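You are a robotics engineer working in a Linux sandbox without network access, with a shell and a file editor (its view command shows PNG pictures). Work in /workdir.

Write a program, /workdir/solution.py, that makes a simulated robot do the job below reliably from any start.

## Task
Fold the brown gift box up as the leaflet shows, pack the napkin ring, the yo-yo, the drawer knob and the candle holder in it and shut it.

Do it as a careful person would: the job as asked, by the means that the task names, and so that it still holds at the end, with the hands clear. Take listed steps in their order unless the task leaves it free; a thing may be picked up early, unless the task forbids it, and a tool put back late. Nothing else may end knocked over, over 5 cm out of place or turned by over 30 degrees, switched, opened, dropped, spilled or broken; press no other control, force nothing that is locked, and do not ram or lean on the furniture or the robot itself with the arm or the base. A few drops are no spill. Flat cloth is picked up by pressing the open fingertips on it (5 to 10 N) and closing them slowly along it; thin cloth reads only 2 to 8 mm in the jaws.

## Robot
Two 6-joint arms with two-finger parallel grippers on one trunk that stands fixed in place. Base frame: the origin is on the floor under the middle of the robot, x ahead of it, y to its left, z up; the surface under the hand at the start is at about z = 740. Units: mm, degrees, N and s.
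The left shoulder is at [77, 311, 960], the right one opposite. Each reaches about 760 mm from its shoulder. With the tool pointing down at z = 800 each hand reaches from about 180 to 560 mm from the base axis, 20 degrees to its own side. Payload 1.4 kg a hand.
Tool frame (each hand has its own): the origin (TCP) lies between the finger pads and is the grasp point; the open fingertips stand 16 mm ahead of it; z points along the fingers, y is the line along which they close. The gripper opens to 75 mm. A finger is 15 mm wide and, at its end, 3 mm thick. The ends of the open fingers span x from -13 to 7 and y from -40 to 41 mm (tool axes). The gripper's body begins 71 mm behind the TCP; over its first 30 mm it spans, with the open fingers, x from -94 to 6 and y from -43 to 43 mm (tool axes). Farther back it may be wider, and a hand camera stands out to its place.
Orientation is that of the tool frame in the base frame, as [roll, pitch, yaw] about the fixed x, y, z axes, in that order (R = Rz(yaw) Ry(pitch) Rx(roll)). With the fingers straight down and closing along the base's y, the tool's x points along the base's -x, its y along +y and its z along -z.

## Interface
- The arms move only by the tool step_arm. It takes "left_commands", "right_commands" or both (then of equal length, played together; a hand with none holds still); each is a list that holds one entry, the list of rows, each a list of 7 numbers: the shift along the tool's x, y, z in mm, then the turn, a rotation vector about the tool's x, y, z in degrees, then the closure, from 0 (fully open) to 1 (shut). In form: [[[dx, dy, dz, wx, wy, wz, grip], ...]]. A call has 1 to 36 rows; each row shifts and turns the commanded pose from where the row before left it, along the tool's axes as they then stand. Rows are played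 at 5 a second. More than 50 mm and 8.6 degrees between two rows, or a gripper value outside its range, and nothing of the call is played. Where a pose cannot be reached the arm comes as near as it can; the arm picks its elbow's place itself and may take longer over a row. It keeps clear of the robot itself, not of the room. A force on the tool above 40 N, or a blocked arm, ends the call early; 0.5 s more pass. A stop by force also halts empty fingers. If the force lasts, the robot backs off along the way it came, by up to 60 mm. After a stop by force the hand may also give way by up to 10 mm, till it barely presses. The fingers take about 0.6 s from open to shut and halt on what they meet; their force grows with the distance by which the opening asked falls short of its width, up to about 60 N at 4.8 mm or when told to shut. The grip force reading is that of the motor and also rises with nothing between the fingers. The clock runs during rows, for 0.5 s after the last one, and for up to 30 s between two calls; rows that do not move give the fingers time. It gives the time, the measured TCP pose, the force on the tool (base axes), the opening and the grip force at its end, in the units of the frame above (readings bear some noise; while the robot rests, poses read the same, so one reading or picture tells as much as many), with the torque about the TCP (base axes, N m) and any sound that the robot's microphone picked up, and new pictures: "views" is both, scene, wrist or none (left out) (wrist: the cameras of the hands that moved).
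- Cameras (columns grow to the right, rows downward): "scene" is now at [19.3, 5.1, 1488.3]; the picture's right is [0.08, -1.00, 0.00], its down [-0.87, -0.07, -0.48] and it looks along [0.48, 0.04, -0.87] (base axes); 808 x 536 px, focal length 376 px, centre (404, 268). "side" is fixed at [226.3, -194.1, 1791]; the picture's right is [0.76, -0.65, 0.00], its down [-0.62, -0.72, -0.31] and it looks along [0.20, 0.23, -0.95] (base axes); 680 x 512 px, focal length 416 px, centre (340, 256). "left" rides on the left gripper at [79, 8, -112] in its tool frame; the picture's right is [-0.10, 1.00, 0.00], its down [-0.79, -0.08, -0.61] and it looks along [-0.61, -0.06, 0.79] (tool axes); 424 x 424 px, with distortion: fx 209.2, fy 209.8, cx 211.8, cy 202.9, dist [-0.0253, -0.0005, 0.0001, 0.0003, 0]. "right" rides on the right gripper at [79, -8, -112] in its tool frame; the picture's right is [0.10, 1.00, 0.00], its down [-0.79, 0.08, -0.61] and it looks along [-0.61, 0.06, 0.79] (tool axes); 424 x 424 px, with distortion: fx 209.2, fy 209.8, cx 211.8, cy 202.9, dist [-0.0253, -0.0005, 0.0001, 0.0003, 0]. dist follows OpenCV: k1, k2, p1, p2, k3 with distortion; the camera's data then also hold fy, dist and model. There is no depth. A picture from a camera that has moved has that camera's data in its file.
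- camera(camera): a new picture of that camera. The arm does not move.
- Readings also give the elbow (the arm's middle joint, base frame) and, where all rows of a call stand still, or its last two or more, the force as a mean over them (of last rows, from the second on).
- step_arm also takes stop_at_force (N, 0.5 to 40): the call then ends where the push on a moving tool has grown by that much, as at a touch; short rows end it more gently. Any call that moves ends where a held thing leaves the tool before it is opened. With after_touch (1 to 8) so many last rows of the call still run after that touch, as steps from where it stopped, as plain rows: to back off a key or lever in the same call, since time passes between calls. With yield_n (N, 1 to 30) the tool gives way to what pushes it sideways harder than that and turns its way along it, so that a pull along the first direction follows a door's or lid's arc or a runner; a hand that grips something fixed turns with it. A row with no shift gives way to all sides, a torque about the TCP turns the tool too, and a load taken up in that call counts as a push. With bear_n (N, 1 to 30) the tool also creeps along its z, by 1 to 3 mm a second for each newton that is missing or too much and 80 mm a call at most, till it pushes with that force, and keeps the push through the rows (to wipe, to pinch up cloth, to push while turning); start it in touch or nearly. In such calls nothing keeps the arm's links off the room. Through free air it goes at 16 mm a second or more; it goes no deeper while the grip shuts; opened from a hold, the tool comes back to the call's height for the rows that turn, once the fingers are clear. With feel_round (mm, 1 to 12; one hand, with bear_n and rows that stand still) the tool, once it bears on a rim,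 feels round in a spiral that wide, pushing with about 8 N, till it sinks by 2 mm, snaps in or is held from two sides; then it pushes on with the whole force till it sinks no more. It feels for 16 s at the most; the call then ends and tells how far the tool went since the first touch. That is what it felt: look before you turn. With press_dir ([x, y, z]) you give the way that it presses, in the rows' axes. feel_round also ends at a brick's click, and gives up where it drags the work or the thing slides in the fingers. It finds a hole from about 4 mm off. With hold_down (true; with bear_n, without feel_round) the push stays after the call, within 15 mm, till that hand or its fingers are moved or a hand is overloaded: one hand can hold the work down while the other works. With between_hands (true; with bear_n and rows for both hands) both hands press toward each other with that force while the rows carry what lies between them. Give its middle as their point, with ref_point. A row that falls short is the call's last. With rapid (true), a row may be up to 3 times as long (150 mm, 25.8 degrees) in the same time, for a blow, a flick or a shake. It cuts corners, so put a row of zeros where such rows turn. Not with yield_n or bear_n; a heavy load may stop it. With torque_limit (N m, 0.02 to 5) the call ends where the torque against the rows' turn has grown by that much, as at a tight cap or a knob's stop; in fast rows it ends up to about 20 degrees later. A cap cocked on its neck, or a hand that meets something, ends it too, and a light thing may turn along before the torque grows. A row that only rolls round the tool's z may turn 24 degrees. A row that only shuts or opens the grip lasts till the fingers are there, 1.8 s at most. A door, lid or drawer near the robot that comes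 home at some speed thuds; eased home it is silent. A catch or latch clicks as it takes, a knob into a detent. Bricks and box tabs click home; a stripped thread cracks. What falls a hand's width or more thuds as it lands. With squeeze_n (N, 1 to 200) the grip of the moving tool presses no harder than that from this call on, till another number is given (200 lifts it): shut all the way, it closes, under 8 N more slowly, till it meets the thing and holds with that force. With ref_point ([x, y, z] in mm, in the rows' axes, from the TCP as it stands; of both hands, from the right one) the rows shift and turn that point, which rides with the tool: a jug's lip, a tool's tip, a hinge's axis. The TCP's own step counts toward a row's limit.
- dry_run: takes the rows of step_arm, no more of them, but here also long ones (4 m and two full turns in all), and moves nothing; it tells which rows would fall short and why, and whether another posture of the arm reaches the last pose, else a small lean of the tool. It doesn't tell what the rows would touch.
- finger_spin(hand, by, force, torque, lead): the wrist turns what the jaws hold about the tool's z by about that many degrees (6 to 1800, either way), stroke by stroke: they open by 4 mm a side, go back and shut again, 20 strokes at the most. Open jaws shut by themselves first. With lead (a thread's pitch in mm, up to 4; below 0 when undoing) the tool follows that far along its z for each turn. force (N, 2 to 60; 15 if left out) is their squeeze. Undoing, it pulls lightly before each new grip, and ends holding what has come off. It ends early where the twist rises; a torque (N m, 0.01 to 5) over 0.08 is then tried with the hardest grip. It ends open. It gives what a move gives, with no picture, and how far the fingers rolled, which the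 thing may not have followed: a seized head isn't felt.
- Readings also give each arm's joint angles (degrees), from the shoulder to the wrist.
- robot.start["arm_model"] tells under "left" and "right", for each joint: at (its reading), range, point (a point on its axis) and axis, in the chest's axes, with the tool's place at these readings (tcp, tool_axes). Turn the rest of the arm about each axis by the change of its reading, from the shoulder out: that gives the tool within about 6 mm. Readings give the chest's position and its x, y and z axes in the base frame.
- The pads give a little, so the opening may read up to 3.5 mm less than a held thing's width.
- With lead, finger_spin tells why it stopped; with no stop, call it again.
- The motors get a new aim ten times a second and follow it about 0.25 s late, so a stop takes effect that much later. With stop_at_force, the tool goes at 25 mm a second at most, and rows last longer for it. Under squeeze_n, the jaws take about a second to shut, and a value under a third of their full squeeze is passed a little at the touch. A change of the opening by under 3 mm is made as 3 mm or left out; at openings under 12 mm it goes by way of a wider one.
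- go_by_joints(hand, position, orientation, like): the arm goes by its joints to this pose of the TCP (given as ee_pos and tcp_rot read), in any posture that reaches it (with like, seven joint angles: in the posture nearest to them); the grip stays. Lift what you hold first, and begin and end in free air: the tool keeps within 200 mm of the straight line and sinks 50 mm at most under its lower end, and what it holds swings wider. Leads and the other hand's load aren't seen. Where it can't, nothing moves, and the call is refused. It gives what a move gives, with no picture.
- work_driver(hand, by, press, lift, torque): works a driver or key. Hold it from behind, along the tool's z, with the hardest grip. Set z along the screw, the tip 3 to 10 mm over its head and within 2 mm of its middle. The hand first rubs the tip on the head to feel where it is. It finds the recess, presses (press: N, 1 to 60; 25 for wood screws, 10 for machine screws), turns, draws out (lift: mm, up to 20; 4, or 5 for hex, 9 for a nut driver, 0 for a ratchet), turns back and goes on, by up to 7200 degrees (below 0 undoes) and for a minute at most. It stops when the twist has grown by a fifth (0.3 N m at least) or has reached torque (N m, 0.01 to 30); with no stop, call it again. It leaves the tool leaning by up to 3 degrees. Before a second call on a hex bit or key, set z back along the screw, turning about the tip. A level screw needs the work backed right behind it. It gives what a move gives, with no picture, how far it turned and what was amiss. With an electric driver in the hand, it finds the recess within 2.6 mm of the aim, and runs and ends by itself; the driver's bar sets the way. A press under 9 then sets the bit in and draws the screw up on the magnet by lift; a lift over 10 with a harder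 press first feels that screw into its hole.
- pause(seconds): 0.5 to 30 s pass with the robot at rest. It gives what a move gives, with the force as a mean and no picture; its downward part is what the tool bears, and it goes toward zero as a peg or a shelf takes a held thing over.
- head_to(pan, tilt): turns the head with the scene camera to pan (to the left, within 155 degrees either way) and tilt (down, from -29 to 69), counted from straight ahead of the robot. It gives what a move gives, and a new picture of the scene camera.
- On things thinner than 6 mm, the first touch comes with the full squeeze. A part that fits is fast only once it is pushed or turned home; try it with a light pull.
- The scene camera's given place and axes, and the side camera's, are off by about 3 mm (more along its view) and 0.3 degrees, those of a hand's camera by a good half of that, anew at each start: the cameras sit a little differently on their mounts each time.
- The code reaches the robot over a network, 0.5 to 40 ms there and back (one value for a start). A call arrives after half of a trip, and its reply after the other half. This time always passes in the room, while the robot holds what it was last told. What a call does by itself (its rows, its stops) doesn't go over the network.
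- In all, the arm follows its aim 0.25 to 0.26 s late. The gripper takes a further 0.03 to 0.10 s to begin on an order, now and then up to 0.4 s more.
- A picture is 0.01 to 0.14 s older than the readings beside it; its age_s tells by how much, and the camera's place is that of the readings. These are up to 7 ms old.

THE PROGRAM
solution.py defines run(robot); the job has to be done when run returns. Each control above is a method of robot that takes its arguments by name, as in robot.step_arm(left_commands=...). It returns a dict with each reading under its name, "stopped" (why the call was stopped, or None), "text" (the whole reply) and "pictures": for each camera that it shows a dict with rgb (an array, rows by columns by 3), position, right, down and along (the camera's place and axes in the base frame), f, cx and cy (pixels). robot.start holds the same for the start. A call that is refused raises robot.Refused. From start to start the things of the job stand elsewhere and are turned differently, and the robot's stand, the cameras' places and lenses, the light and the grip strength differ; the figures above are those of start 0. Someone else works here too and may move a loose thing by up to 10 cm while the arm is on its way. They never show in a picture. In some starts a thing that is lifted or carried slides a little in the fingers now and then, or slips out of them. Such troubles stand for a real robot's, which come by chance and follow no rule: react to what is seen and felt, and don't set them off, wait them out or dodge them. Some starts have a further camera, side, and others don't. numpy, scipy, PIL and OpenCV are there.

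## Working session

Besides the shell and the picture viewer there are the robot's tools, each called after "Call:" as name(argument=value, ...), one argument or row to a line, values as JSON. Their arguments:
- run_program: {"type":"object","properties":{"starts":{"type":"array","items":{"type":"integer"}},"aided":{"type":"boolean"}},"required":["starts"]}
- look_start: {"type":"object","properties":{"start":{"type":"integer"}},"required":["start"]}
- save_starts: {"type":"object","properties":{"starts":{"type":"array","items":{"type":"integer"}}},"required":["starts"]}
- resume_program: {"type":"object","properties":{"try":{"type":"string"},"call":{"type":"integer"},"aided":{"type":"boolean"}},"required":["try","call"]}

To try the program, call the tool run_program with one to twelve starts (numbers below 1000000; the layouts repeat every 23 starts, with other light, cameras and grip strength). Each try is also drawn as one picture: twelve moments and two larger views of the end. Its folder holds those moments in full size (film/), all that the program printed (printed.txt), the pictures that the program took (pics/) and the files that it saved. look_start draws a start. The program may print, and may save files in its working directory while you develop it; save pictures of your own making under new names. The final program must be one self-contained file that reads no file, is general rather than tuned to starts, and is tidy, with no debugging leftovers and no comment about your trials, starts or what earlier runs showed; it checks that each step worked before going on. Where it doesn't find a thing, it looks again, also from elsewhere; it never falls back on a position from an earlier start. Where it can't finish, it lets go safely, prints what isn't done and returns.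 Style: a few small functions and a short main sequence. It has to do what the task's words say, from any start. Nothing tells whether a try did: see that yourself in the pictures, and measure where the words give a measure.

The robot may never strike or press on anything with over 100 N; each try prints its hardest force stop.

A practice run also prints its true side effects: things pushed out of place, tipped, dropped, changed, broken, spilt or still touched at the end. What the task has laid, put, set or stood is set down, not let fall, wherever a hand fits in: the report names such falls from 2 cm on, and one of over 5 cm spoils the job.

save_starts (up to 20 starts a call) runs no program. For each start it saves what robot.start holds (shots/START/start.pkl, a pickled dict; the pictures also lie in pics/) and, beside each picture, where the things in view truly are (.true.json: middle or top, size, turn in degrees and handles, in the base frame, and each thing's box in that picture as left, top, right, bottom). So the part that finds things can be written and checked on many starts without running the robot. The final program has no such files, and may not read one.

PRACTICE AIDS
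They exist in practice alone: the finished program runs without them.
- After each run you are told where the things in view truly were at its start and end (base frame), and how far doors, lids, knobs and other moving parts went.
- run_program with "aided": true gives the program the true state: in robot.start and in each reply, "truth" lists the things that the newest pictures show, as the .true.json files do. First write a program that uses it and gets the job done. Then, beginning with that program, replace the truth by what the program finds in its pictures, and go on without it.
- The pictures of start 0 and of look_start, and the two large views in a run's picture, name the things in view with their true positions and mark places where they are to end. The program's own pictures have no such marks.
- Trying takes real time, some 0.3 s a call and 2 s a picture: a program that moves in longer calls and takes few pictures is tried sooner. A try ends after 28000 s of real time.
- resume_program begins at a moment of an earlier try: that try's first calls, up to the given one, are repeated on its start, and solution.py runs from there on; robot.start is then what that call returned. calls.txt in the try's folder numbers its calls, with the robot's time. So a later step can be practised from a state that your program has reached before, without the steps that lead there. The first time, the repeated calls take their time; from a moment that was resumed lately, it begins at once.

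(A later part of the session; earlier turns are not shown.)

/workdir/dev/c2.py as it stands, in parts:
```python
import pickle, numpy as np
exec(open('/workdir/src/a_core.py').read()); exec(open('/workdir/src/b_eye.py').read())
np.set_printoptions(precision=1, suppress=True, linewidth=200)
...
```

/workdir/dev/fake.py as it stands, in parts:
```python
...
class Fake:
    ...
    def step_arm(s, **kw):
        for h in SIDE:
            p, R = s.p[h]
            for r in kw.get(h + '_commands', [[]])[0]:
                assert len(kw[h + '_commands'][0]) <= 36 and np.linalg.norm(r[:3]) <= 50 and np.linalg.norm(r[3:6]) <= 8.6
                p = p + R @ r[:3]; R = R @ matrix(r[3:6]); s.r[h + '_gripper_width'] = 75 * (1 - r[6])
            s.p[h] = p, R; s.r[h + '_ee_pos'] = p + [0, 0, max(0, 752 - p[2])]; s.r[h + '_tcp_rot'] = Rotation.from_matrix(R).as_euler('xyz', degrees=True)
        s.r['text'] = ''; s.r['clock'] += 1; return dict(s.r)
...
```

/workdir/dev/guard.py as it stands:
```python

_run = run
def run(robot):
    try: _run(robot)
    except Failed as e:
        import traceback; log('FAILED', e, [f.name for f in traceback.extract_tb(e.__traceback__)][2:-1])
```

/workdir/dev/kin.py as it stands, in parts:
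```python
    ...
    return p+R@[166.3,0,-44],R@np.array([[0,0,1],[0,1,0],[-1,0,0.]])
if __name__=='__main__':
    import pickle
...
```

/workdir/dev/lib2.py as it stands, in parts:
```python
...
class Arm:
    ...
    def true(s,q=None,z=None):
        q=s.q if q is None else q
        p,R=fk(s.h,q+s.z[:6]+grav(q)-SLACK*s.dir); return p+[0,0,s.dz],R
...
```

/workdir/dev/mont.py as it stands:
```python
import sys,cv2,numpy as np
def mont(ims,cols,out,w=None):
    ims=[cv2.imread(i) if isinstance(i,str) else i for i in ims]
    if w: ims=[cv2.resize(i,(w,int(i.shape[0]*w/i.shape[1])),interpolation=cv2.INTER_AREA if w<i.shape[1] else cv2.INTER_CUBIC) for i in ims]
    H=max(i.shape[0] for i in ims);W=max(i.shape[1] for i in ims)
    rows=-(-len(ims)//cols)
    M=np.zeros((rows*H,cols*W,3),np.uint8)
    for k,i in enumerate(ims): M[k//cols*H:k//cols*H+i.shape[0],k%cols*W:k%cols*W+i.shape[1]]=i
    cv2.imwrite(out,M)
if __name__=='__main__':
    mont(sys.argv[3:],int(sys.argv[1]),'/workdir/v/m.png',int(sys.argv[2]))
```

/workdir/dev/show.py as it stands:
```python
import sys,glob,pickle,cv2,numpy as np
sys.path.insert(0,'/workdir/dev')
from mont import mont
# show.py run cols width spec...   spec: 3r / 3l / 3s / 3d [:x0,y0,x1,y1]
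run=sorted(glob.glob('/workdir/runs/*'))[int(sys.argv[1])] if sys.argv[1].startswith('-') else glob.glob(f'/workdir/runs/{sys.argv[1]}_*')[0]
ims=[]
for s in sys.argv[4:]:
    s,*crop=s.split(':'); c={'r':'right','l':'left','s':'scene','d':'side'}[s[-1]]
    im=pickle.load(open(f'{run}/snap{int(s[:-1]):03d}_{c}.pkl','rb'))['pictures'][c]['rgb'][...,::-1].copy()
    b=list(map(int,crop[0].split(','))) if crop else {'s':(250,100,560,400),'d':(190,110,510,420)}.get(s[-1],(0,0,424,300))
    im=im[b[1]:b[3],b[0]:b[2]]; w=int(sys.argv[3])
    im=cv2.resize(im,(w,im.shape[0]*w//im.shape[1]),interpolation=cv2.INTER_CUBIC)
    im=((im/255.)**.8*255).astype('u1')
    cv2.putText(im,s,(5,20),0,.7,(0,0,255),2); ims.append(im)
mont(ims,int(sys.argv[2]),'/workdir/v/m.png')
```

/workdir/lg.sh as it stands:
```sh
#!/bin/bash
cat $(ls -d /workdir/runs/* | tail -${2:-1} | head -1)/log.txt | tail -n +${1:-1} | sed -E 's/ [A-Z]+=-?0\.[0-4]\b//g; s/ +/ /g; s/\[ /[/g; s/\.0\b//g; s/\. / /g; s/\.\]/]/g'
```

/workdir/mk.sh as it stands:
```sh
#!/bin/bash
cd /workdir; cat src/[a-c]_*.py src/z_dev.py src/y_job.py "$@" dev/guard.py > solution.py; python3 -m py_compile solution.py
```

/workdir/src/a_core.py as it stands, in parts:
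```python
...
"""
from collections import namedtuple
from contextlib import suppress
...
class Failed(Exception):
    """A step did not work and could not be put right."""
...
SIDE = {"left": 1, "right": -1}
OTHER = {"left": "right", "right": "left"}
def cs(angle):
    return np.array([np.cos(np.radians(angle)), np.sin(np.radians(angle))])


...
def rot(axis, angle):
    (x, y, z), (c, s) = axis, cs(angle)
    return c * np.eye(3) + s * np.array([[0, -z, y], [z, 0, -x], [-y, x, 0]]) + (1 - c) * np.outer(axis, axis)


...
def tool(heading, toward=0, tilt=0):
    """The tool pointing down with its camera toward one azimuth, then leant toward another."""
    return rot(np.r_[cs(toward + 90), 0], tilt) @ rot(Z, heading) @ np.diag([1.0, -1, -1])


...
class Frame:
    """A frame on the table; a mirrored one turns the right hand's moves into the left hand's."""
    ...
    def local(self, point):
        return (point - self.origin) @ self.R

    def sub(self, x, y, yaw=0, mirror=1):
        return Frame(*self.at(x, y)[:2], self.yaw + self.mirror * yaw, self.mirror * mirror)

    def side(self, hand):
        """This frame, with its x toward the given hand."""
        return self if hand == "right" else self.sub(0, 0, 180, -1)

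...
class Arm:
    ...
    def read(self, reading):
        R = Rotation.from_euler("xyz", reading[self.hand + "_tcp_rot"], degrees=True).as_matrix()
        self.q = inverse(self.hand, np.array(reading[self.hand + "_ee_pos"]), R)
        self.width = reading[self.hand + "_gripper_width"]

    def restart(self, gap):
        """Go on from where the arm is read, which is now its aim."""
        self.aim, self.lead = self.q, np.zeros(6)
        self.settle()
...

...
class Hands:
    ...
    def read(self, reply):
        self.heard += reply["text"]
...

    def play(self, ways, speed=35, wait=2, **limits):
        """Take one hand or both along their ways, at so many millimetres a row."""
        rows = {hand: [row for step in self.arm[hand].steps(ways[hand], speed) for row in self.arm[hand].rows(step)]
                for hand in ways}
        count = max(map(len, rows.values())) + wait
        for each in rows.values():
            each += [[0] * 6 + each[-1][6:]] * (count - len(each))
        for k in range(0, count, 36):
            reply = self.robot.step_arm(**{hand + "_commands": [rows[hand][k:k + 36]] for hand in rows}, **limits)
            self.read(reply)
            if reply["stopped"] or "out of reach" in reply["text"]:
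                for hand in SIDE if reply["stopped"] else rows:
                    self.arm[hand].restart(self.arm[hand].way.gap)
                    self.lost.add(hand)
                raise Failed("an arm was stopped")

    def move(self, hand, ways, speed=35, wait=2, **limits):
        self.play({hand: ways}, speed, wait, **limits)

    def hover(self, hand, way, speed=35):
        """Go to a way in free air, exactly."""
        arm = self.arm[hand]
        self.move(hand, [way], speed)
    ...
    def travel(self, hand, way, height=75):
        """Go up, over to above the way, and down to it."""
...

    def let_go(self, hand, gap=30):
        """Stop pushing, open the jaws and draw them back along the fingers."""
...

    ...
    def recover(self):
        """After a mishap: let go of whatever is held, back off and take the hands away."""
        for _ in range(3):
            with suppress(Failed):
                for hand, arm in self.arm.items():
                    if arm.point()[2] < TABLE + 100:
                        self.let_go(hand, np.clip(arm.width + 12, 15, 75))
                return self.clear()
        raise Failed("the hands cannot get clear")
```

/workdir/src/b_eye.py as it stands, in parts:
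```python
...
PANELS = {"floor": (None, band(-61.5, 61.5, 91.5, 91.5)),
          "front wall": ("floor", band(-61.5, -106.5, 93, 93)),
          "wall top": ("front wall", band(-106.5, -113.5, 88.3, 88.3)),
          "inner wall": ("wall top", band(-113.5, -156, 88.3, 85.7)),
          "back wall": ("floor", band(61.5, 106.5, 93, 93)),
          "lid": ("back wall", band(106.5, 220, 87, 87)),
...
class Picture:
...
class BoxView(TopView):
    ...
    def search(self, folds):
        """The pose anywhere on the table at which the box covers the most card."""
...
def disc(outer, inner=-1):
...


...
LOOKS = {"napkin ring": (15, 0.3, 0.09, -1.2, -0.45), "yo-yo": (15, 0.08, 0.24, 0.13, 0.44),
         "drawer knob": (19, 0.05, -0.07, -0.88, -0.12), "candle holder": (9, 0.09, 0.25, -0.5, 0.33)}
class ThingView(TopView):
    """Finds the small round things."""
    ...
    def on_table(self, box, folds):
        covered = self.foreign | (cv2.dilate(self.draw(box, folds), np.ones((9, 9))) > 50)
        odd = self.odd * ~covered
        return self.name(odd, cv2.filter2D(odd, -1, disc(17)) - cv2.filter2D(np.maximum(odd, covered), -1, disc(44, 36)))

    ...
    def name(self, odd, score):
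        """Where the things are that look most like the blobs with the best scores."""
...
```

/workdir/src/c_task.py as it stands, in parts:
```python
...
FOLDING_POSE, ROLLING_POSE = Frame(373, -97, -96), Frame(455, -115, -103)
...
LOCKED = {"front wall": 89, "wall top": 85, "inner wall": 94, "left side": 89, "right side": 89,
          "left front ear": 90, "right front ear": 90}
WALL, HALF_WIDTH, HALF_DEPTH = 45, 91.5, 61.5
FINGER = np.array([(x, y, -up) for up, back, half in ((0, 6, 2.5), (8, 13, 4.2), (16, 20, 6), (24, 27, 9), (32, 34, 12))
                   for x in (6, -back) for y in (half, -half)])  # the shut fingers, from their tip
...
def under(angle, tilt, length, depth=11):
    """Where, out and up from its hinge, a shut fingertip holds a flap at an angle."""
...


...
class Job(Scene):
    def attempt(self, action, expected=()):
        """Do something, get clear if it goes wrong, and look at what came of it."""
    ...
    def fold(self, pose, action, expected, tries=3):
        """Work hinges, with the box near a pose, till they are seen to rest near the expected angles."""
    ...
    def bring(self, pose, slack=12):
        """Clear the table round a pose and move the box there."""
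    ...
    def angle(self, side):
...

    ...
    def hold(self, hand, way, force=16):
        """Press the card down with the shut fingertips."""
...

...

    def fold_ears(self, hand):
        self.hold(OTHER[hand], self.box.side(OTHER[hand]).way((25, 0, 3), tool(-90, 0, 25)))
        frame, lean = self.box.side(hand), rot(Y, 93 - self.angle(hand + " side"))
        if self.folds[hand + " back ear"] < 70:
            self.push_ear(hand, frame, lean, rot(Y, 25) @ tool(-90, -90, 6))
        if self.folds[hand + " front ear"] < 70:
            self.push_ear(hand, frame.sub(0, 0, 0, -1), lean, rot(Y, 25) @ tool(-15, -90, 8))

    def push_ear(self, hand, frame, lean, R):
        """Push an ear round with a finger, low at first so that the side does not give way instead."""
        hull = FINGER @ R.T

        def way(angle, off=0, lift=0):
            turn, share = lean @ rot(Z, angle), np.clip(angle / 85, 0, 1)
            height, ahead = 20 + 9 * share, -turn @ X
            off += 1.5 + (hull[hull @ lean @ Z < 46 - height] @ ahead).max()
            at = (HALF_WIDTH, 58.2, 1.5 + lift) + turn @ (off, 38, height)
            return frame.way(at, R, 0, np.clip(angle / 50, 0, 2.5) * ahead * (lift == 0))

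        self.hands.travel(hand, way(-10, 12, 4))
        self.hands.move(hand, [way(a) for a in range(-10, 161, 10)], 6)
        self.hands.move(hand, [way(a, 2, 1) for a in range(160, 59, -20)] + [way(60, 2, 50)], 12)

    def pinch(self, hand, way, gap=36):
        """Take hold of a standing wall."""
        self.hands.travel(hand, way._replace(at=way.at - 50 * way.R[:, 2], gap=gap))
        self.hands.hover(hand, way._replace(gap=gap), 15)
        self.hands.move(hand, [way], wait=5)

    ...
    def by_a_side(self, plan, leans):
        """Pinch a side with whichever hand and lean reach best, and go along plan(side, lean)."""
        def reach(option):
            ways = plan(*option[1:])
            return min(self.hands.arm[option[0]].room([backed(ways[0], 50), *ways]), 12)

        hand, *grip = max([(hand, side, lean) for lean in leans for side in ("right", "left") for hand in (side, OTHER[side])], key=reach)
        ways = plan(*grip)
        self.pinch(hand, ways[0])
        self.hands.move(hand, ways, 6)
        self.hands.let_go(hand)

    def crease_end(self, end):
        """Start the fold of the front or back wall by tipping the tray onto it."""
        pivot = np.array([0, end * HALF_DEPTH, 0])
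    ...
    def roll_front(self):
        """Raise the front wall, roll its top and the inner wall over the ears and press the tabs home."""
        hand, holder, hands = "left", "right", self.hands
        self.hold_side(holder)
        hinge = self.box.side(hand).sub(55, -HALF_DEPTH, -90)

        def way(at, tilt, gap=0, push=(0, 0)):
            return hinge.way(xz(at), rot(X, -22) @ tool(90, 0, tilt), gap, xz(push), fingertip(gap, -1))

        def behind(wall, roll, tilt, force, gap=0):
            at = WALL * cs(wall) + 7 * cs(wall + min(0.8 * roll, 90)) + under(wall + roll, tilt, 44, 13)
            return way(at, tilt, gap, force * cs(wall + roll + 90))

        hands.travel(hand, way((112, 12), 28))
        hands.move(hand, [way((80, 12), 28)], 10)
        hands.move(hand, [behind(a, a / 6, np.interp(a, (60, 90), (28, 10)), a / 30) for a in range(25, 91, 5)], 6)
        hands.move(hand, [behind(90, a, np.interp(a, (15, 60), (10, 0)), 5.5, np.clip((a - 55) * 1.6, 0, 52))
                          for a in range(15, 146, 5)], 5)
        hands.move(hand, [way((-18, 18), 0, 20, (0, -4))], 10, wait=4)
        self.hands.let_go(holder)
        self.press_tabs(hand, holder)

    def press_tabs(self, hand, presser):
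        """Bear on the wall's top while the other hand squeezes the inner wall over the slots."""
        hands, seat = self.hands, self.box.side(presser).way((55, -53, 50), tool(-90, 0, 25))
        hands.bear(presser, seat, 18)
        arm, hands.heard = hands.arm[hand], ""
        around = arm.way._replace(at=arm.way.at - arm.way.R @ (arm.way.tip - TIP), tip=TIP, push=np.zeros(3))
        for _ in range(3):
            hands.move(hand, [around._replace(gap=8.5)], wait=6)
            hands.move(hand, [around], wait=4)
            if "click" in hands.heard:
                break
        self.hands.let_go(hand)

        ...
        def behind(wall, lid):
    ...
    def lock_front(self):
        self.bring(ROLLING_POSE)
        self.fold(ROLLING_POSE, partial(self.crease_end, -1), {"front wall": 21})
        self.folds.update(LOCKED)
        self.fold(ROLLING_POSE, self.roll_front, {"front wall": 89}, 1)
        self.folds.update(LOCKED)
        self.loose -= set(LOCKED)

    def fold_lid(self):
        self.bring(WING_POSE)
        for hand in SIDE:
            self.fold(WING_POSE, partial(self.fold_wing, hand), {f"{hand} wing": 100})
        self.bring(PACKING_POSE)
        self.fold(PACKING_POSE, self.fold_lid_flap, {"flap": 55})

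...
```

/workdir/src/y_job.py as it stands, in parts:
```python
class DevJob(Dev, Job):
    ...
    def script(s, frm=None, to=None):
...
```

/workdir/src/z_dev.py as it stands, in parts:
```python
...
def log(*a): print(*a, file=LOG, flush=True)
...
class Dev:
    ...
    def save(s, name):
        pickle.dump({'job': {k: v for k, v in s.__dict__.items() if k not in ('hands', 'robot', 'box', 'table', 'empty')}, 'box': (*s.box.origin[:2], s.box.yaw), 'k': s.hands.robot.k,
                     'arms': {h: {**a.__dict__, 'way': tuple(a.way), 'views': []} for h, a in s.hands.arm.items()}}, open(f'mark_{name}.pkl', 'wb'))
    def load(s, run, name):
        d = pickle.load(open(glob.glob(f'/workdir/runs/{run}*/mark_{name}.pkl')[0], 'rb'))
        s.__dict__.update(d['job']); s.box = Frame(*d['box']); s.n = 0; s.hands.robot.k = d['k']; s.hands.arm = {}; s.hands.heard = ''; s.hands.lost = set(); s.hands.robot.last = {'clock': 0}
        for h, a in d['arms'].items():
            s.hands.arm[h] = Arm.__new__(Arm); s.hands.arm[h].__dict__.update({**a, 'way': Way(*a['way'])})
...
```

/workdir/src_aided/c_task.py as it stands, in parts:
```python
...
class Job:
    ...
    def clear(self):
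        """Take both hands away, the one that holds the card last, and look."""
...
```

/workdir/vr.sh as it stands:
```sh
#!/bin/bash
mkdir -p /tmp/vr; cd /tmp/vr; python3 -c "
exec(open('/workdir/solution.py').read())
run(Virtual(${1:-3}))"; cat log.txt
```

View /workdir/v/m.png

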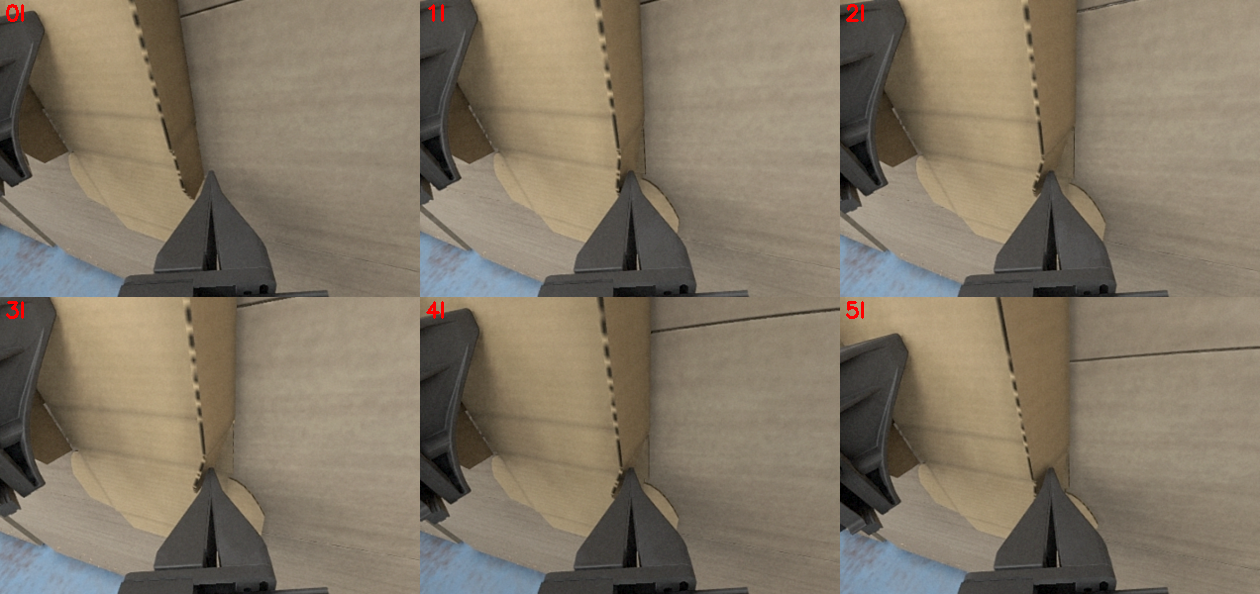

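```bash
cd /workdir && python3 - <<'EOF'
s=open('src/c_task.py').read()
a=s.index('    def fold_ears('); b=s.index('    def pinch(')
s=s[:a]+'''    def fold_ears(self, hand):
        self.hold(OTHER[hand], self.box.side(OTHER[hand]).way((25, 0, 3), tool(-90, 0, 25)))
        frame, lean = self.box.side(hand), rot(Y, 93 - self.angle(hand + " side"))
        if self.folds[hand + " back ear"] < 70:
            self.push_ear(hand, frame, lean, tool(-90, -90, 6))
        if self.folds[hand + " front ear"] < 70:
            self.push_ear(hand, frame.sub(0, 0, 0, -1), lean, tool(-15, -90, 8))

    def push_ear(self, hand, frame, lean, upright):
        """Push an ear round with a finger, low at first so that the side does not give way instead."""
        def way(angle, off=0, lift=0):
            turn, share = lean @ rot(Z, angle), np.clip(angle / 95, 0, 1) ** 2
            R, height, ahead = rot(Y, 37 - 12 * share) @ upright, 11 + 18 * share, -turn @ X
            hull = FINGER @ R.T
            off += 1.5 + (hull[hull @ lean @ Z < 46 - height] @ ahead).max()
            at = (HALF_WIDTH, 58.2, 1.5 + lift) + turn @ (off, 42 - 4 * share, height)
            return frame.way(at, R, 0, np.clip(angle / 30, 0, 2.5) * ahead * (lift == 0))

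        self.hands.travel(hand, way(-10, 10, 4))
        self.hands.move(hand, [way(a) for a in range(-10, 161, 10)], 6)
        self.hands.move(hand, [way(a, 2, 1) for a in range(160, 79, -20)] + [way(80, 6, 50)], 12)

'''+s[b:]
open('src/c_task.py','w').write(s)
EOF
cat > dev/f2.py <<'EOF'
def run(robot):
    j = DevJob(robot); H = j.hands; j.loud = ('fold_ears',)
    if H.virtual:
        j.box = FOLDING_POSE; j.folds.update({'left side': 80, 'right side': 70})
        for h in SIDE: j.fold_ears(h); H.clear()
        return log(H.worst)
    j.load('076', 'raise_sides'); j.script('raise_sides', 'turn_ears_in')
EOF
./mk.sh dev/f2.py; ./vr.sh
```

```text
[11. 33. 11.]
```

Call:
resume_program(
  try="076_start2",
  call=229,
  aided=true,
)

```text
start 2: the program ran to its end; ended at 532 s after 50 calls; force stops 0; side effects: none; picture: runs/079_start2/film.png
truly, at the start (base frame, mm): brown gift box middle [397.0, -61.0, 741.0], turned -101.0 degrees; napkin ring middle [423.0, 174.0, 754.0], turned -96.0 degrees; brown gift box inside top [399.0, -61.0, 743.0], turned -101.0 degrees; yo-yo middle [515.0, 100.0, 754.0], turned -94.0 degrees; drawer knob middle [543.0, -315.0, 753.0], turned -135.0 degrees; candle holder middle [448.0, -270.0, 753.0], turned 28.0 degrees; brown gift box left front ear middle [334.0, 67.0, 741.0], turned to -0.0 degrees (shut 90.0, open 0.0)
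truly, at the end (base frame, mm): brown gift box middle [368.0, -94.0, 741.0], turned -97.0 degrees; napkin ring middle [438.0, 279.0, 754.0], turned -97.0 degrees; brown gift box inside top [370.0, -94.0, 743.0], turned -97.0 degrees; yo-yo middle [363.0, 281.0, 754.0], turned -73.0 degrees; drawer knob middle [408.0, -456.0, 753.0], turned -134.0 degrees; candle holder middle [322.0, -450.0, 753.0], turned 29.0 degrees; brown gift box right side middle [356.0, -193.0, 763.0], turned to 68.0 degrees (shut 90.0, open 0.0); brown gift box right front ear middle [298.0, -160.0, 773.0], turned to 83.1 degrees (shut 90.0, open 0.0); brown gift box right back ear middle [419.0, -177.0, 772.0], turned to 84.7 degrees (shut 90.0, open 0.0); brown gift box right lid wing middle [515.0, -215.0, 776.0], turned to 1.2 degrees (shut 90.0, open 0.0); brown gift box front wall middle [284.0, -84.0, 742.0], turned to 0.1 degrees (shut 90.0, open 0.0); brown gift box wall top middle [259.0, -81.0, 742.0], turned to -0.0 degrees (shut 90.0, open 0.0); brown gift box back wall middle [450.0, -103.0, 749.0], turned to 18.9 degrees (shut 90.0, open 0.0); brown gift box inner wall middle [233.0, -78.0, 742.0], turned to -0.0 degrees (shut 90.0, open 0.0); brown gift box lid middle [525.0, -112.0, 775.0], turned to 0.4 degrees (shut 90.0, open 0.0); brown gift box left front ear middle [315.0, -18.0, 770.0], turned to 83.1 degrees (shut 90.0, open 0.0)
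truly, parts that move: brown gift box left front ear turns from 90 (shut) to 0 (open) degrees: -0 at the start, -0.8 to 159.7 on the way, 83.1 at the end; brown gift box right side turns from 90 (shut) to 0 (open) degrees: 74.7 at the start, 64.8 to 74.7 on the way, 68 at the end; brown gift box right front ear turns from 90 (shut) to 0 (open) degrees: -0.7 at the start, -0.7 to 156.3 on the way, 83.1 at the end; brown gift box right back ear turns from 90 (shut) to 0 (open) degrees: -0.8 at the start, -0.8 to 163.6 on the way, 84.7 at the end; brown gift box right lid wing turns from 90 (shut) to 0 (open) degrees: 1.4 at the start, 1.2 to 1.4 on the way, 1.2 at the end; brown gift box front wall turns from 90 (shut) to 0 (open) degrees: 0.1 at the start, 0.1 to 0.1 on the way, 0.1 at the end; brown gift box wall top turns from 90 (shut) to 0 (open) degrees: -0 at the start, -0 to -0 on the way, -0 at the end; brown gift box inner wall turns from 90 (shut) to 0 (open) degrees: -0 at the start, -0 to -0 on the way, -0 at the end
```

```bash
cd /workdir && ./lg.sh
```

```text
0s c229 fold_ears left
 hover error r [-3 5 2]
 #0 [370 -94 264] (-1.2 -0.4 -0.4) LS=74 LBE=82 LFE=89/83 [CH NR Y DK]
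446s c247 fold_ears right
 #1 [371 -93 264] (-0.6 -0.6 0) RS=68/66 RBE=83/86 RFE=87/83 [CH NR Y DK]
503s c266 crease_end 1
 hover error r [-3 4 3]
 #2 [368 -89 264] (-0.1 -0.1 0.5) BW=19/19 [CH NR Y DK]
MARK turn_ears_in call 279
```

```bash
cd /workdir && python3 - <<'EOF'
s=open('src/a_core.py').read()
s=s.replace('from collections import namedtuple','import re\nfrom collections import namedtuple')
a=s.index('    def play('); b=s.index('    def move(')
s=s[:a]+'''    def play(self, ways, speed=35, wait=2, **limits):
        """Take one hand or both along their ways, at so many millimetres a row."""
        steps = {hand: self.arm[hand].steps(ways[hand], speed) for hand in ways}
        rows = {hand: [row for step in steps[hand] for row in self.arm[hand].rows(step)] for hand in ways}
        count = max(map(len, rows.values())) + wait
        for each in rows.values():
            each += [[0] * 6 + each[-1][6:]] * (count - len(each))
        for k in range(0, count, 36):
            reply = self.robot.step_arm(**{hand + "_commands": [rows[hand][k:k + 36]] for hand in rows}, **limits)
            self.read(reply)
            if reply["stopped"] or "out of reach" in reply["text"]:
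                goals = {hand: self.arm[hand].way for hand in (SIDE if reply["stopped"] else ways)}
                for hand, goal in goals.items():
                    self.arm[hand].restart(goal.gap)
                    self.lost.add(hand)
                emptied = re.search(r"row (\\d+) \\((\\w+) hand\\): the held thing left", reply["text"])
                if not emptied or goals[emptied[2]].gap == 0:
                    raise Failed("an arm was stopped")
                done = k + int(emptied[1]) - 1  # the open jaws only brushed the card
                return self.play({hand: steps.get(hand, [])[done:] + [goals[hand]] for hand in goals}, speed, wait, **limits)

'''+s[b:]
open('src/a_core.py','w').write(s)
s=open('src/c_task.py').read()
a=s.index('        def behind(wall, roll, tilt'); b=s.index('        hands.move(hand, [way((-18, 18)')
s=s[:a]+'''        def behind(wall, roll, force):
            tilt = np.interp(wall + roll, (70, 105, 150), (28, 10, 0))
            at = WALL * cs(wall) + 7 * cs(wall + min(0.8 * roll, 90)) + under(wall + roll, tilt, 44, 13)
            return way(at, tilt, np.clip((roll - 55) * 1.6, 0, 52), force * cs(wall + roll + 90))

        wall = np.clip(self.folds["front wall"], 25, 90)
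        roll = 70 if wall > 35 else 0  # how far the card is still curled from a try before
        hands.travel(hand, way((112, 12), 28))
        hands.move(hand, [way((80, 12), 28), *(behind(wall, a, 0) for a in range(0, roll, 10))], 10)
        hands.move(hand, [behind(a, roll + a / 6, a / 30) for a in np.linspace(wall, 90, 14)], 6)
        hands.move(hand, [behind(90, a, 5.5) for a in range(roll + 15, 146, 5)], 5)
'''+s[b:]
s=s.replace('''        arm, hands.heard = hands.arm[hand], ""\n''','''        arm = hands.arm[hand]\n''')
a=s.index('        self.folds.update(LOCKED)\n        self.fold(ROLLING'); b=s.index('    def fold_lid(')
s=s[:a]+'''        self.hands.heard = ""
        for _ in range(4):
            self.bring(ROLLING_POSE, 30)
            self.attempt(self.roll_front, {"front wall": 89, "wall top": 45, "inner wall": 45})
            if "click" in self.hands.heard and self.folds["front wall"] > 72:
                self.folds.update(LOCKED)
                self.loose -= set(LOCKED)
                return
        raise Failed("the inner wall's tabs would not lock")

'''+s[b:]
open('src/c_task.py','w').write(s)
s=open('src/z_dev.py').read()
s=s.replace("if k not in ('hands', 'robot', 'box', 'table', 'empty')","if k not in ('hands', 'robot', 'box', 'table', 'empty', 'loud')")
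s=s.replace("s.__dict__.update(d['job']);","d['job'].pop('loud', 0); s.__dict__.update(d['job']);")
open('src/z_dev.py','w').write(s)
EOF
tail -5 runs/076_start2/calls.txt | cut -c1-200; ls runs/076_start2/*.pkl | grep mark | tr '\n' ' '
```

```text
350 707.4 s go_by_joints
351 708.7 s step_arm
352 711.4 s step_arm
353 712.2 s go_by_joints
354 712.2 s camera
runs/076_start2/mark_c104.pkl runs/076_start2/mark_c141.pkl runs/076_start2/mark_c157.pkl runs/076_start2/mark_c173.pkl runs/076_start2/mark_c203.pkl runs/076_start2/mark_c22.pkl runs/076_start2/mark_c229.pkl runs/076_start2/mark_c247.pkl runs/076_start2/mark_c260.pkl runs/076_start2/mark_c279.pkl runs/076_start2/mark_c293.pkl runs/076_start2/mark_c305.pkl runs/076_start2/mark_c317.pkl runs/076_start2/mark_c330.pkl runs/076_start2/mark_c41.pkl runs/076_start2/mark_c62.pkl runs/076_start2/mark_c84.pkl runs/076_start2/mark_lay_out.pkl runs/076_start2/mark_raise_sides.pkl runs/076_start2/mark_turn_ears_in.pkl 
```

```bash
cd /workdir && cat > dev/f2.py <<'EOF'
class J(DevJob):
    first = True
    def press_tabs(s, hand, presser):
        if J.first: J.first = False; return s.hands.let_go(hand)
        Job.press_tabs(s, hand, presser)
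def run(robot):
    j = J(robot); H = j.hands; j.loud = ('roll_front', 'shut')
    j.load('079', 'turn_ears_in'); j.script('turn_ears_in')
EOF
./mk.sh dev/f2.py
```

```text
(no output)
```

Call:
resume_program(
  try="079_start2",
  call=279,
  aided=true,
)

```text
start 2: the program ran to its end; ended at 647 s after 52 calls; force stops 0; side effects: gift box front is still touched; gift box inner is still touched; picture: runs/080_start2/film.png
truly, at the start (base frame, mm): brown gift box middle [397.0, -61.0, 741.0], turned -101.0 degrees; napkin ring middle [423.0, 174.0, 754.0], turned -96.0 degrees; brown gift box inside top [399.0, -61.0, 743.0], turned -101.0 degrees; yo-yo middle [515.0, 100.0, 754.0], turned -94.0 degrees; drawer knob middle [543.0, -315.0, 753.0], turned -135.0 degrees; candle holder middle [448.0, -270.0, 753.0], turned 28.0 degrees; brown gift box left front ear middle [334.0, 67.0, 741.0], turned to -0.0 degrees (shut 90.0, open 0.0)
truly, at the end (base frame, mm): brown gift box middle [326.0, 436.0, 846.0], turned -3.0 degrees; napkin ring middle [438.0, 279.0, 754.0], turned -97.0 degrees; brown gift box inside top [326.0, 439.0, 846.0], turned -3.0 degrees; yo-yo middle [363.0, 281.0, 754.0], turned -73.0 degrees; drawer knob middle [408.0, -456.0, 753.0], turned -134.0 degrees; candle holder middle [322.0, -450.0, 753.0], turned 29.0 degrees; brown gift box left front ear middle [296.0, 405.0, 924.0], turned to 89.1 degrees (shut 90.0, open 0.0); brown gift box wall top middle [362.0, 413.0, 910.0], turned to 73.6 degrees (shut 90.0, open 0.0); brown gift box front wall middle [352.0, 398.0, 895.0], turned to 84.8 degrees (shut 90.0, open 0.0); brown gift box inner wall middle [351.0, 424.0, 891.0], turned to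 55.5 degrees (shut 90.0, open 0.0); brown gift box left side middle [255.0, 454.0, 907.0], turned to 88.3 degrees (shut 90.0, open 0.0); brown gift box right front ear middle [406.0, 400.0, 861.0], turned to 89.1 degrees (shut 90.0, open 0.0); brown gift box left back ear middle [261.0, 502.0, 862.0], turned to 82.9 degrees (shut 90.0, open 0.0); brown gift box back wall middle [308.0, 508.0, 808.0], turned to 21.1 degrees (shut 90.0, open 0.0); brown gift box right side middle [415.0, 446.0, 816.0], turned to 88.3 degrees (shut 90.0, open 0.0); brown gift box right back ear middle [378.0, 496.0, 797.0], turned to 84.9 degrees (shut 90.0, open 0.0)
truly, parts that move: brown gift box left front ear turns from 90 (shut) to 0 (open) degrees: -0 at the start, -0.8 to 159.7 on the way, 89.1 at the end; brown gift box right side turns from 90 (shut) to 0 (open) degrees: 74.7 at the start, 64.8 to 91.7 on the way, 88.3 at the end; brown gift box right front ear turns from 90 (shut) to 0 (open) degrees: -0.7 at the start, -0.7 to 156.3 on the way, 89.1 at the end; brown gift box right back ear turns from 90 (shut) to 0 (open) degrees: -0.8 at the start, -0.8 to 163.6 on the way, 84.9 at the end; brown gift box right lid wing turns from 90 (shut) to 0 (open) degrees: 1.4 at the start, 1.2 to 1.4 on the way, 1.2 at the end; brown gift box front wall turns from 90 (shut) to 0 (open) degrees: 0.1 at the start, 0.1 to 89 on the way, 84.8 at the end; brown gift box wall top turns from 90 (shut) to 0 (open) degrees: -0 at the start, -0.8 to 90.3 on the way, 73.6 at the end; brown gift box inner wall turns from 90 (shut) to 0 (open) degrees: -0 at the start, -0.5 to 70.2 on the way, 55.5 at the end
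```

```bash
cd /workdir && ./lg.sh
```

```text
0s c279 carry
 hover error r [-1 -5 -2]
 #0 [457 -113 257] (1.1 -0 -0.3) [CH NR Y DK]
553s c291 crease_end -1
 hover error l [1 -6 -2]
 #1 [456 -118 257] (0.9 -0.2 0.4) FW=22/22 [CH NR Y DK]
585s c304 roll_front
 hover error r [-3 -4 -2]
594 r pinch<hold_side [96 15 18] e [-0 0 1] F [2 -3 2] w2.1 
598 r hold_side<roll_front [89 20 20] e [-2 5 2] F [2 -2 16] w2.1 
 hover error l [-1 -5 -3]
606 l roll_front<act [-52 -151 9] e [3 -9 -3] F [-1 -4 2] w0 
613 l roll_front<act [-52 -52 88] e [3 4 4] F [-2 -4 -0] w0 
619 l roll_front<act [-52 -30 20] e [3 3 -4] F [1 7 1] w52.5 
621 l roll_front<act [-49 -44 19] e [6 -0 1] F [-2 -4 4] w20 
623 r let_go<roll_front [90 17 17] e [-1 2 -0] F [2 -4 3] w2.1 
626 r let_go<roll_front [91 8 65] e [0 0 -2] F [1 -0 -2] w30.1 
627 l let_go<press_tabs [-50 -44 18] e [5 -1 -0] F [-2 -4 -0] w19.9 
630 l let_go<press_tabs [-71 -47 59] e [3 -3 -6] F [1 -1 -2] w30.4 
FAILED the box is not to be seen ['script', 'lock_front', 'attempt', 'attempt', 'look']
```

```bash
cd /workdir && python3 - <<'EOF'
s=open('src/c_task.py').read()
s=s.replace('''                break
        self.hands.let_go(hand)

    def fold_flap''','''                break
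        hands.let_go(hand, 70)

    def fold_flap''')
open('src/c_task.py','w').write(s)
s=open('src/a_core.py').read()
s=s.replace("self.let_go(hand, np.clip(arm.width + 12, 15, 75))","self.let_go(hand, 70 if arm.way.gap else np.clip(arm.width + 12, 15, 75))")
open('src/a_core.py','w').write(s)
EOF
sed -i "s/return s.hands.let_go(hand)/return s.hands.let_go(hand, 70)/; s/j.load('079', 'turn_ears_in'); j.script('turn_ears_in')/j.load('079', 'turn_ears_in'); j.script('turn_ears_in')/" dev/f2.py; ./mk.sh dev/f2.py
```

```text
(no output)
```

Call:
resume_program(
  try="079_start2",
  call=279,
  aided=true,
)

```text
start 2: the program ran to its end; ended at 1116 s after 315 calls; force stops 0; side effects: none; picture: runs/081_start2/film.png
truly, at the start (base frame, mm): brown gift box middle [397.0, -61.0, 741.0], turned -101.0 degrees; napkin ring middle [423.0, 174.0, 754.0], turned -96.0 degrees; brown gift box inside top [399.0, -61.0, 743.0], turned -101.0 degrees; yo-yo middle [515.0, 100.0, 754.0], turned -94.0 degrees; drawer knob middle [543.0, -315.0, 753.0], turned -135.0 degrees; candle holder middle [448.0, -270.0, 753.0], turned 28.0 degrees; brown gift box left front ear middle [334.0, 67.0, 741.0], turned to -0.0 degrees (shut 90.0, open 0.0)
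truly, at the end (base frame, mm): brown gift box middle [332.0, -7.0, 741.0], turned -178.0 degrees; napkin ring middle [324.0, 6.0, 757.0], turned -149.0 degrees; brown gift box inside top [332.0, -8.0, 743.0], turned -178.0 degrees; yo-yo middle [286.0, -32.0, 757.0], turned -25.0 degrees; drawer knob middle [379.0, 15.0, 756.0], turned 165.0 degrees; candle holder middle [322.0, -450.0, 753.0], turned 29.0 degrees; brown gift box lid flap middle [339.0, -230.0, 794.0], turned to 51.1 degrees (shut 90.0, open 0.0); brown gift box right lid wing middle [252.0, -169.0, 781.0], turned to 94.6 degrees (shut 90.0, open 0.0); brown gift box lid middle [337.0, -167.0, 765.0], turned to -0.2 degrees (shut 90.0, open 0.0); brown gift box left lid wing middle [423.0, -163.0, 781.0], turned to 96.0 degrees (shut 90.0, open 0.0); brown gift box wall top middle [330.0, 52.0, 787.0], turned to 85.7 degrees (shut 90.0, open 0.0); brown gift box back wall middle [335.0, -90.0, 747.0], turned to 13.3 degrees (shut 90.0, open 0.0); brown gift box front wall middle [330.0, 55.0, 764.0], turned to 89.4 degrees (shut 90.0, open 0.0); brown gift box right back ear middle [268.0, -69.0, 764.0], turned to 85.2 degrees (shut 90.0, open 0.0); brown gift box inner wall middle [330.0, 48.0, 765.0], turned to 93.3 degrees (shut 90.0, open 0.0); brown gift box right front ear middle [267.0, 50.0, 765.0], turned to 89.6 degrees (shut 90.0, open 0.0)
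truly, parts that move: brown gift box left front ear turns from 90 (shut) to 0 (open) degrees: -0 at the start, -0 to 98.8 on the way, 89.6 at the end; brown gift box right side turns from 90 (shut) to 0 (open) degrees: 68 at the start, 68 to 91.8 on the way, 88.9 at the end; brown gift box right front ear turns from 90 (shut) to 0 (open) degrees: 83.1 at the start, 81.7 to 91.7 on the way, 89.6 at the end; brown gift box right back ear turns from 90 (shut) to 0 (open) degrees: 84.7 at the start, 84.7 to 86.5 on the way, 85.2 at the end; brown gift box right lid wing turns from 90 (shut) to 0 (open) degrees: 1.2 at the start, 1.1 to 172 on the way, 94.6 at the end; brown gift box front wall turns from 90 (shut) to 0 (open) degrees: 0.1 at the start, 0 to 90.6 on the way, 89.4 at the end; brown gift box wall top turns from 90 (shut) to 0 (open) degrees: -0 at the start, -1 to 87.9 on the way, 85.7 at the end; brown gift box back wall turns from 90 (shut) to 0 (open) degrees: 18.9 at the start, 3.7 to 18.9 on the way, 13.3 at the end
Trouble: a thing is no longer where it was
Trouble: a thing is no longer where it was
Trouble: a thing is no longer where it was
Trouble: a thing is no longer where it was
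```

```bash
cd /workdir && ./lg.sh 17
```

```text
626 l let_go<press_tabs [-54 -43 17] e [1 0 -1] F [3 4 0] w20.3 
628 l let_go<press_tabs [-74 -45 62] e [0 -2 -3] F [1 -0 -2] w69.7 
 #2 [451 -97 258] (1.8 0.3 -0.4) FW=52/50 WT=-4/47 IW=104/42 [CH NR Y DK]
639s c329 roll_front
650 r pinch<hold_side [97 16 17] e [2 1 -0] F [0 1 3] w2.1 
653 r hold_side<roll_front [91 20 19] e [-0 5 2] F [2 -0 15] w2.1 
664 l roll_front<act [-54 -81 75] e [1 -1 1] F [-1 -3 -0] w8 
668 l roll_front<act [-55 -29 53] e [-0 -4 -3] F [-2 -5 3] w46.9 
672 l roll_front<act [-56 -26 35] e [-1 7 11] F [-1 5 8] w52.1 
674 l roll_front<act [-53 -42 24] e [2 1 6] F [-2 -5 7] w19.2 
676 r let_go<roll_front [92 19 17] e [0 4 -0] F [1 -1 3] w2.1 
678 r let_go<roll_front [92 8 64] e [1 1 -3] F [-0 1 -1] w30.1 
 steer 7 r e [1 -2 -5] push [-0 2 -3]
693 r bear<press_tabs [54 -53 47] e [-1 0 -3] F [1 2 18] w0 
695 l press_tabs<press_tabs [-54 -54 18] e [1 -1 -0] F [-1 -7 2] w13.9 
697 l press_tabs<press_tabs [-54 -54 18] e [1 -1 -0] F [-1 -1 0] w19.8 
 TEXT ['press_tabs', 'press_tabs'] ['heard: click, click']
700 l press_tabs<press_tabs [-54 -56 18] e [1 -3 -0] F [0 0 2] w9 
701 l press_tabs<press_tabs [-53 -55 18] e [2 -1 -0] F [0 -1 0] w20 
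702 l let_go<press_tabs [-53 -55 18] e [2 -1 -0] F [1 -2 0] w20 
705 l let_go<press_tabs [-71 -51 63] e [3 2 -1] F [1 1 -0] w69.5 
 #3 [451 -95 258] (3.2 0.6 0.3) FW=80/89 WT=45/86 IW=30/93 [CH NR Y DK]
MARK lock_front call 368
716s c368 carry
 #4 [314 -56 274] (2.9 -1 0.3) [CH NR Y DK]
740s c380 fold_wing left
 #5 [313 -58 273] (2.2 -1.5 -0.3) LW=60/60 [CH NR Y DK]
793s c408 fold_wing left
 #6 [313 -58 273] (2.3 -0.9 -0.5) LW=91/96 [CH NR Y DK]
846s c437 fold_wing right
 #7 [311 -57 273] (2.2 -0.9 -0.1) RW=97/95 [CH NR Y DK]
898s c465 carry
 #8 [342 -1 181] (1.1 -1 0.6) [CH NR Y DK]
928s c478 fold_lid_flap
 #9 [341 -2 182] (1.8 -0.6 0.3) F=56/51 [CH NR Y DK]
MARK fold_lid call 501
972s c501 pack napkin ring
 picked l [435 289] true [438 279] tilt 0 w42
 #11 [341 -2 182] (1.6 -0.6 0.4) [CH Y DK]
1004s c521 pack yo-yo
 picked l [362 289] true [363 281] tilt 0 w50
 #13 [341 -2 182] (1.6 -0.6 0.4) [CH DK]
1037s c541 pack drawer knob
 picked r [409 -449] true [408 -456] tilt 0 w34
 #15 [334 -2 183] (1.3 -0.7 0.2) !DK [317 547]/[379, 15, 756] [CH DK]
1074s c562 pack drawer knob
 TROUBLE a thing is no longer where it was
 #17 [334 -2 182] (1.4 -0.8 0.1) !DK [267 547]/[379, 15, 756] [CH DK]
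1084s c570 pack drawer knob
 TROUBLE a thing is no longer where it was
 #19 [334 -2 182] (1.5 -0.7 0.1) !DK [303 547]/[379, 15, 756] [CH DK]
1095s c578 pack drawer knob
 TROUBLE a thing is no longer where it was
 #21 [334 -2 182] (1.5 -0.7 0.1) !DK [267 547]/[379, 15, 756] [CH DK]
1106s c586 pack drawer knob
 TROUBLE a thing is no longer where it was
 #23 [334 -2 182] (1.4 -0.7 0.1) !DK [382 547]/[379, 15, 756] [CH DK]
FAILED the drawer knob could not be packed ['script']
```

```bash
cd /workdir && python3 dev/show.py -1 2 700 9s:100,120,700,420 15s:100,120,700,420 11s:330,230,530,380 15s:330,230,530,380; python3 - <<'EOF'
import glob, json, numpy as np
P=[]
for f in sorted(glob.glob('/workdir/shots/*/pics/*scene*.true.json')):
    t=json.load(open(f)); t=t['things'] if isinstance(t,dict) else t
    P+=[x['centre'][:2] for x in t if x['name'] in ('napkin ring','yo-yo','drawer knob','candle holder')]
P=np.array(P); print(len(P), P.min(0), P.max(0)); print(np.percentile(P[:,1],[2,10,90,98]))
EOF
```

```text
92 [ 192. -446.] [673. 410.]
[-423.08 -373.8   268.3   362.48]
```

View /workdir/v/m.png

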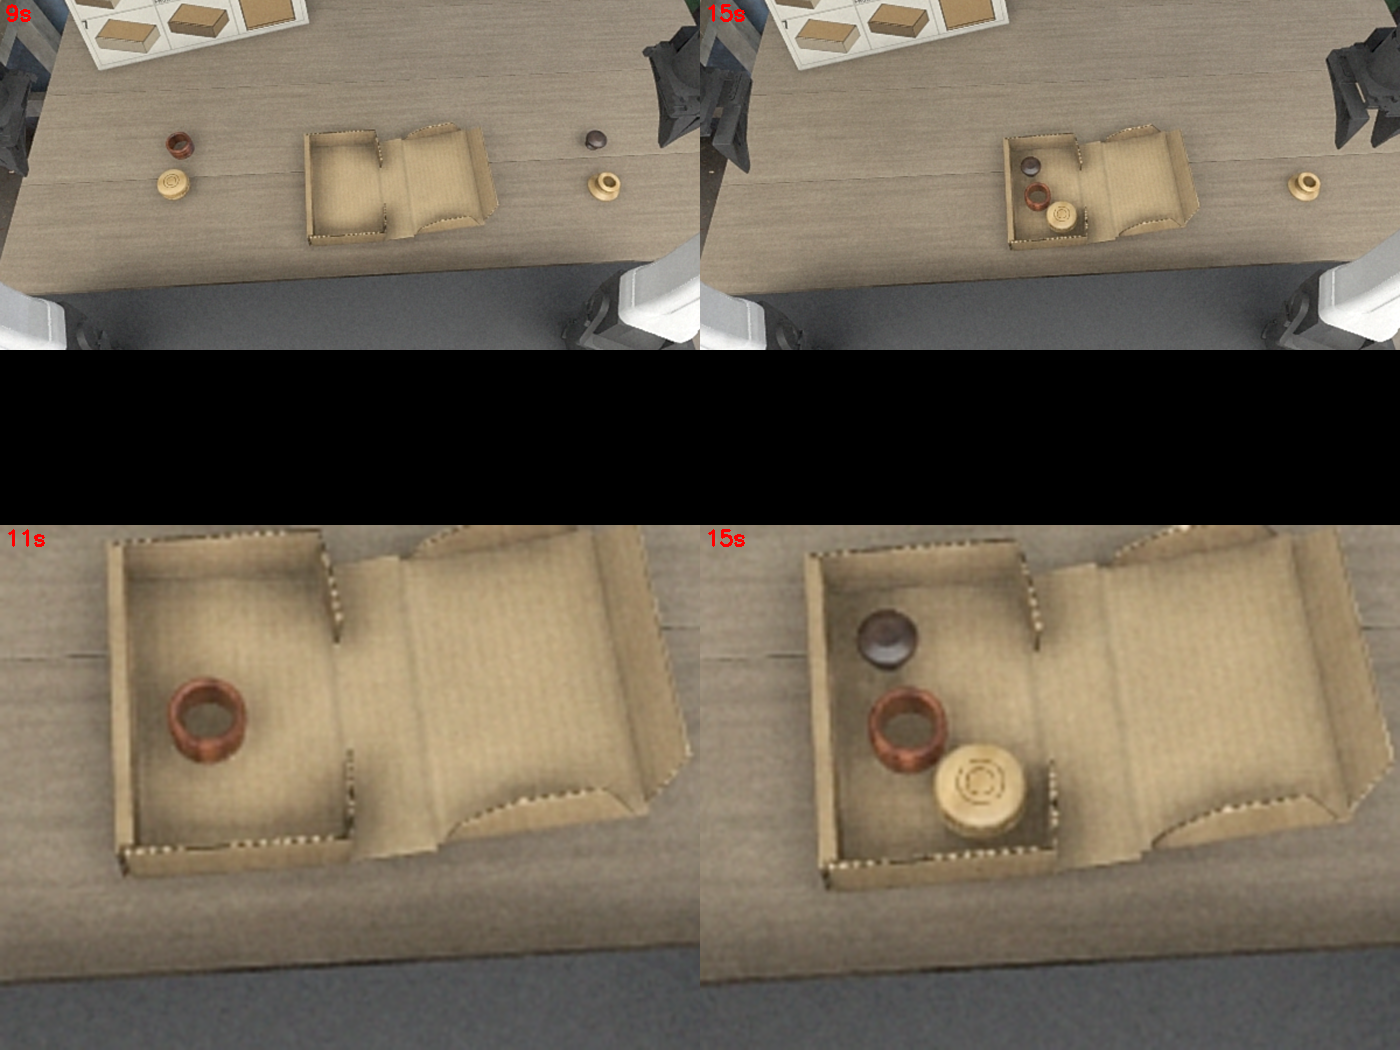

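```bash
cd /workdir && python3 - <<'EOF'
s=open('src/b_eye.py').read()
s=s.replace("""        return self.name(odd, cv2.filter2D(odd, -1, disc(17)) - cv2.filter2D(np.maximum(odd, covered), -1, disc(44, 36)))""",
"""        around = 1 - cv2.filter2D(1 - np.maximum(odd, covered), -1, disc(44, 36), borderType=cv2.BORDER_CONSTANT)
        return self.name(odd, cv2.filter2D(odd, -1, disc(17)) - around)""")
open('src/b_eye.py','w').write(s)
EOF
cat > dev/v10.py <<'EOF'
# re-run thing finding over the scene snaps of runs; report false / missed
import pickle, glob, sys, numpy as np
exec(open('/workdir/src/a_core.py').read()); exec(open('/workdir/src/b_eye.py').read())
np.set_printoptions(precision=0, suppress=True, linewidth=200)
def truth(r):
    t = r.get('truth') or []; t = t['things'] if isinstance(t, dict) else t
    return {x['name'].replace('brown gift box ', '').replace('brown gift ', '').replace('lid wing', 'wing').replace('lid flap', 'flap'): x for x in t}
if __name__ == '__main__':
  n = 0
  for run in sys.argv[1:]:
    for d in sorted(glob.glob(f'/workdir/runs/{run}*')):
        folds = dict.fromkeys(list(PANELS)[1:], 0)
        for f in sorted(glob.glob(d + '/snap*scene.pkl')):
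            r = pickle.load(open(f, 'rb')); T = truth(r); folds.update({k: v['now'] for k, v in T.items() if k in folds})
            if 'box' not in T: continue
            box = Frame(*T['box']['centre'][:2], T['box']['yaw']); found = ThingView(Picture(r['pictures']['scene'])).on_table(box, folds); n += 1
            for k in LOOKS:
                on = k in T and (abs(box.local(np.array(T[k]['centre']))[:2]) > (92, 62)).any()
                if on != (k in found) or on and np.linalg.norm(found[k][:2] - T[k]['centre'][:2]) > 18: print(f[14:], k, found.get(k), T.get(k, {}).get('centre'))
  print(n)
EOF
python3 dev/v10.py 081 077 075; cat > dev/f1.py <<'EOF'
def run(robot):
    j = DevJob(robot); j.loud = (); j.script()
EOF
./mk.sh dev/f1.py
```

```text
075_start12/snap000_scene.pkl drawer knob None [192.0, -165.0, 753.0]
075_start9/snap005_scene.pkl napkin ring None [421.0, 293.0, 782.0]
075_start9/snap005_scene.pkl yo-yo None [420.0, 291.0, 754.0]
075_start9/snap006_scene.pkl napkin ring None [421.0, 293.0, 782.0]
075_start9/snap006_scene.pkl yo-yo None [420.0, 291.0, 754.0]
075_start9/snap007_scene.pkl napkin ring None [421.0, 293.0, 782.0]
075_start9/snap007_scene.pkl yo-yo None [420.0, 291.0, 754.0]
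075_start9/snap008_scene.pkl napkin ring None [421.0, 293.0, 782.0]
075_start9/snap008_scene.pkl yo-yo None [420.0, 291.0, 754.0]
075_start9/snap009_scene.pkl napkin ring None [421.0, 293.0, 782.0]
075_start9/snap009_scene.pkl yo-yo None [420.0, 291.0, 754.0]
075_start9/snap010_scene.pkl napkin ring None [421.0, 293.0, 782.0]
075_start9/snap010_scene.pkl yo-yo None [420.0, 291.0, 754.0]
075_start9/snap011_scene.pkl napkin ring None [421.0, 293.0, 782.0]
075_start9/snap011_scene.pkl yo-yo None [420.0, 291.0, 754.0]
39
```

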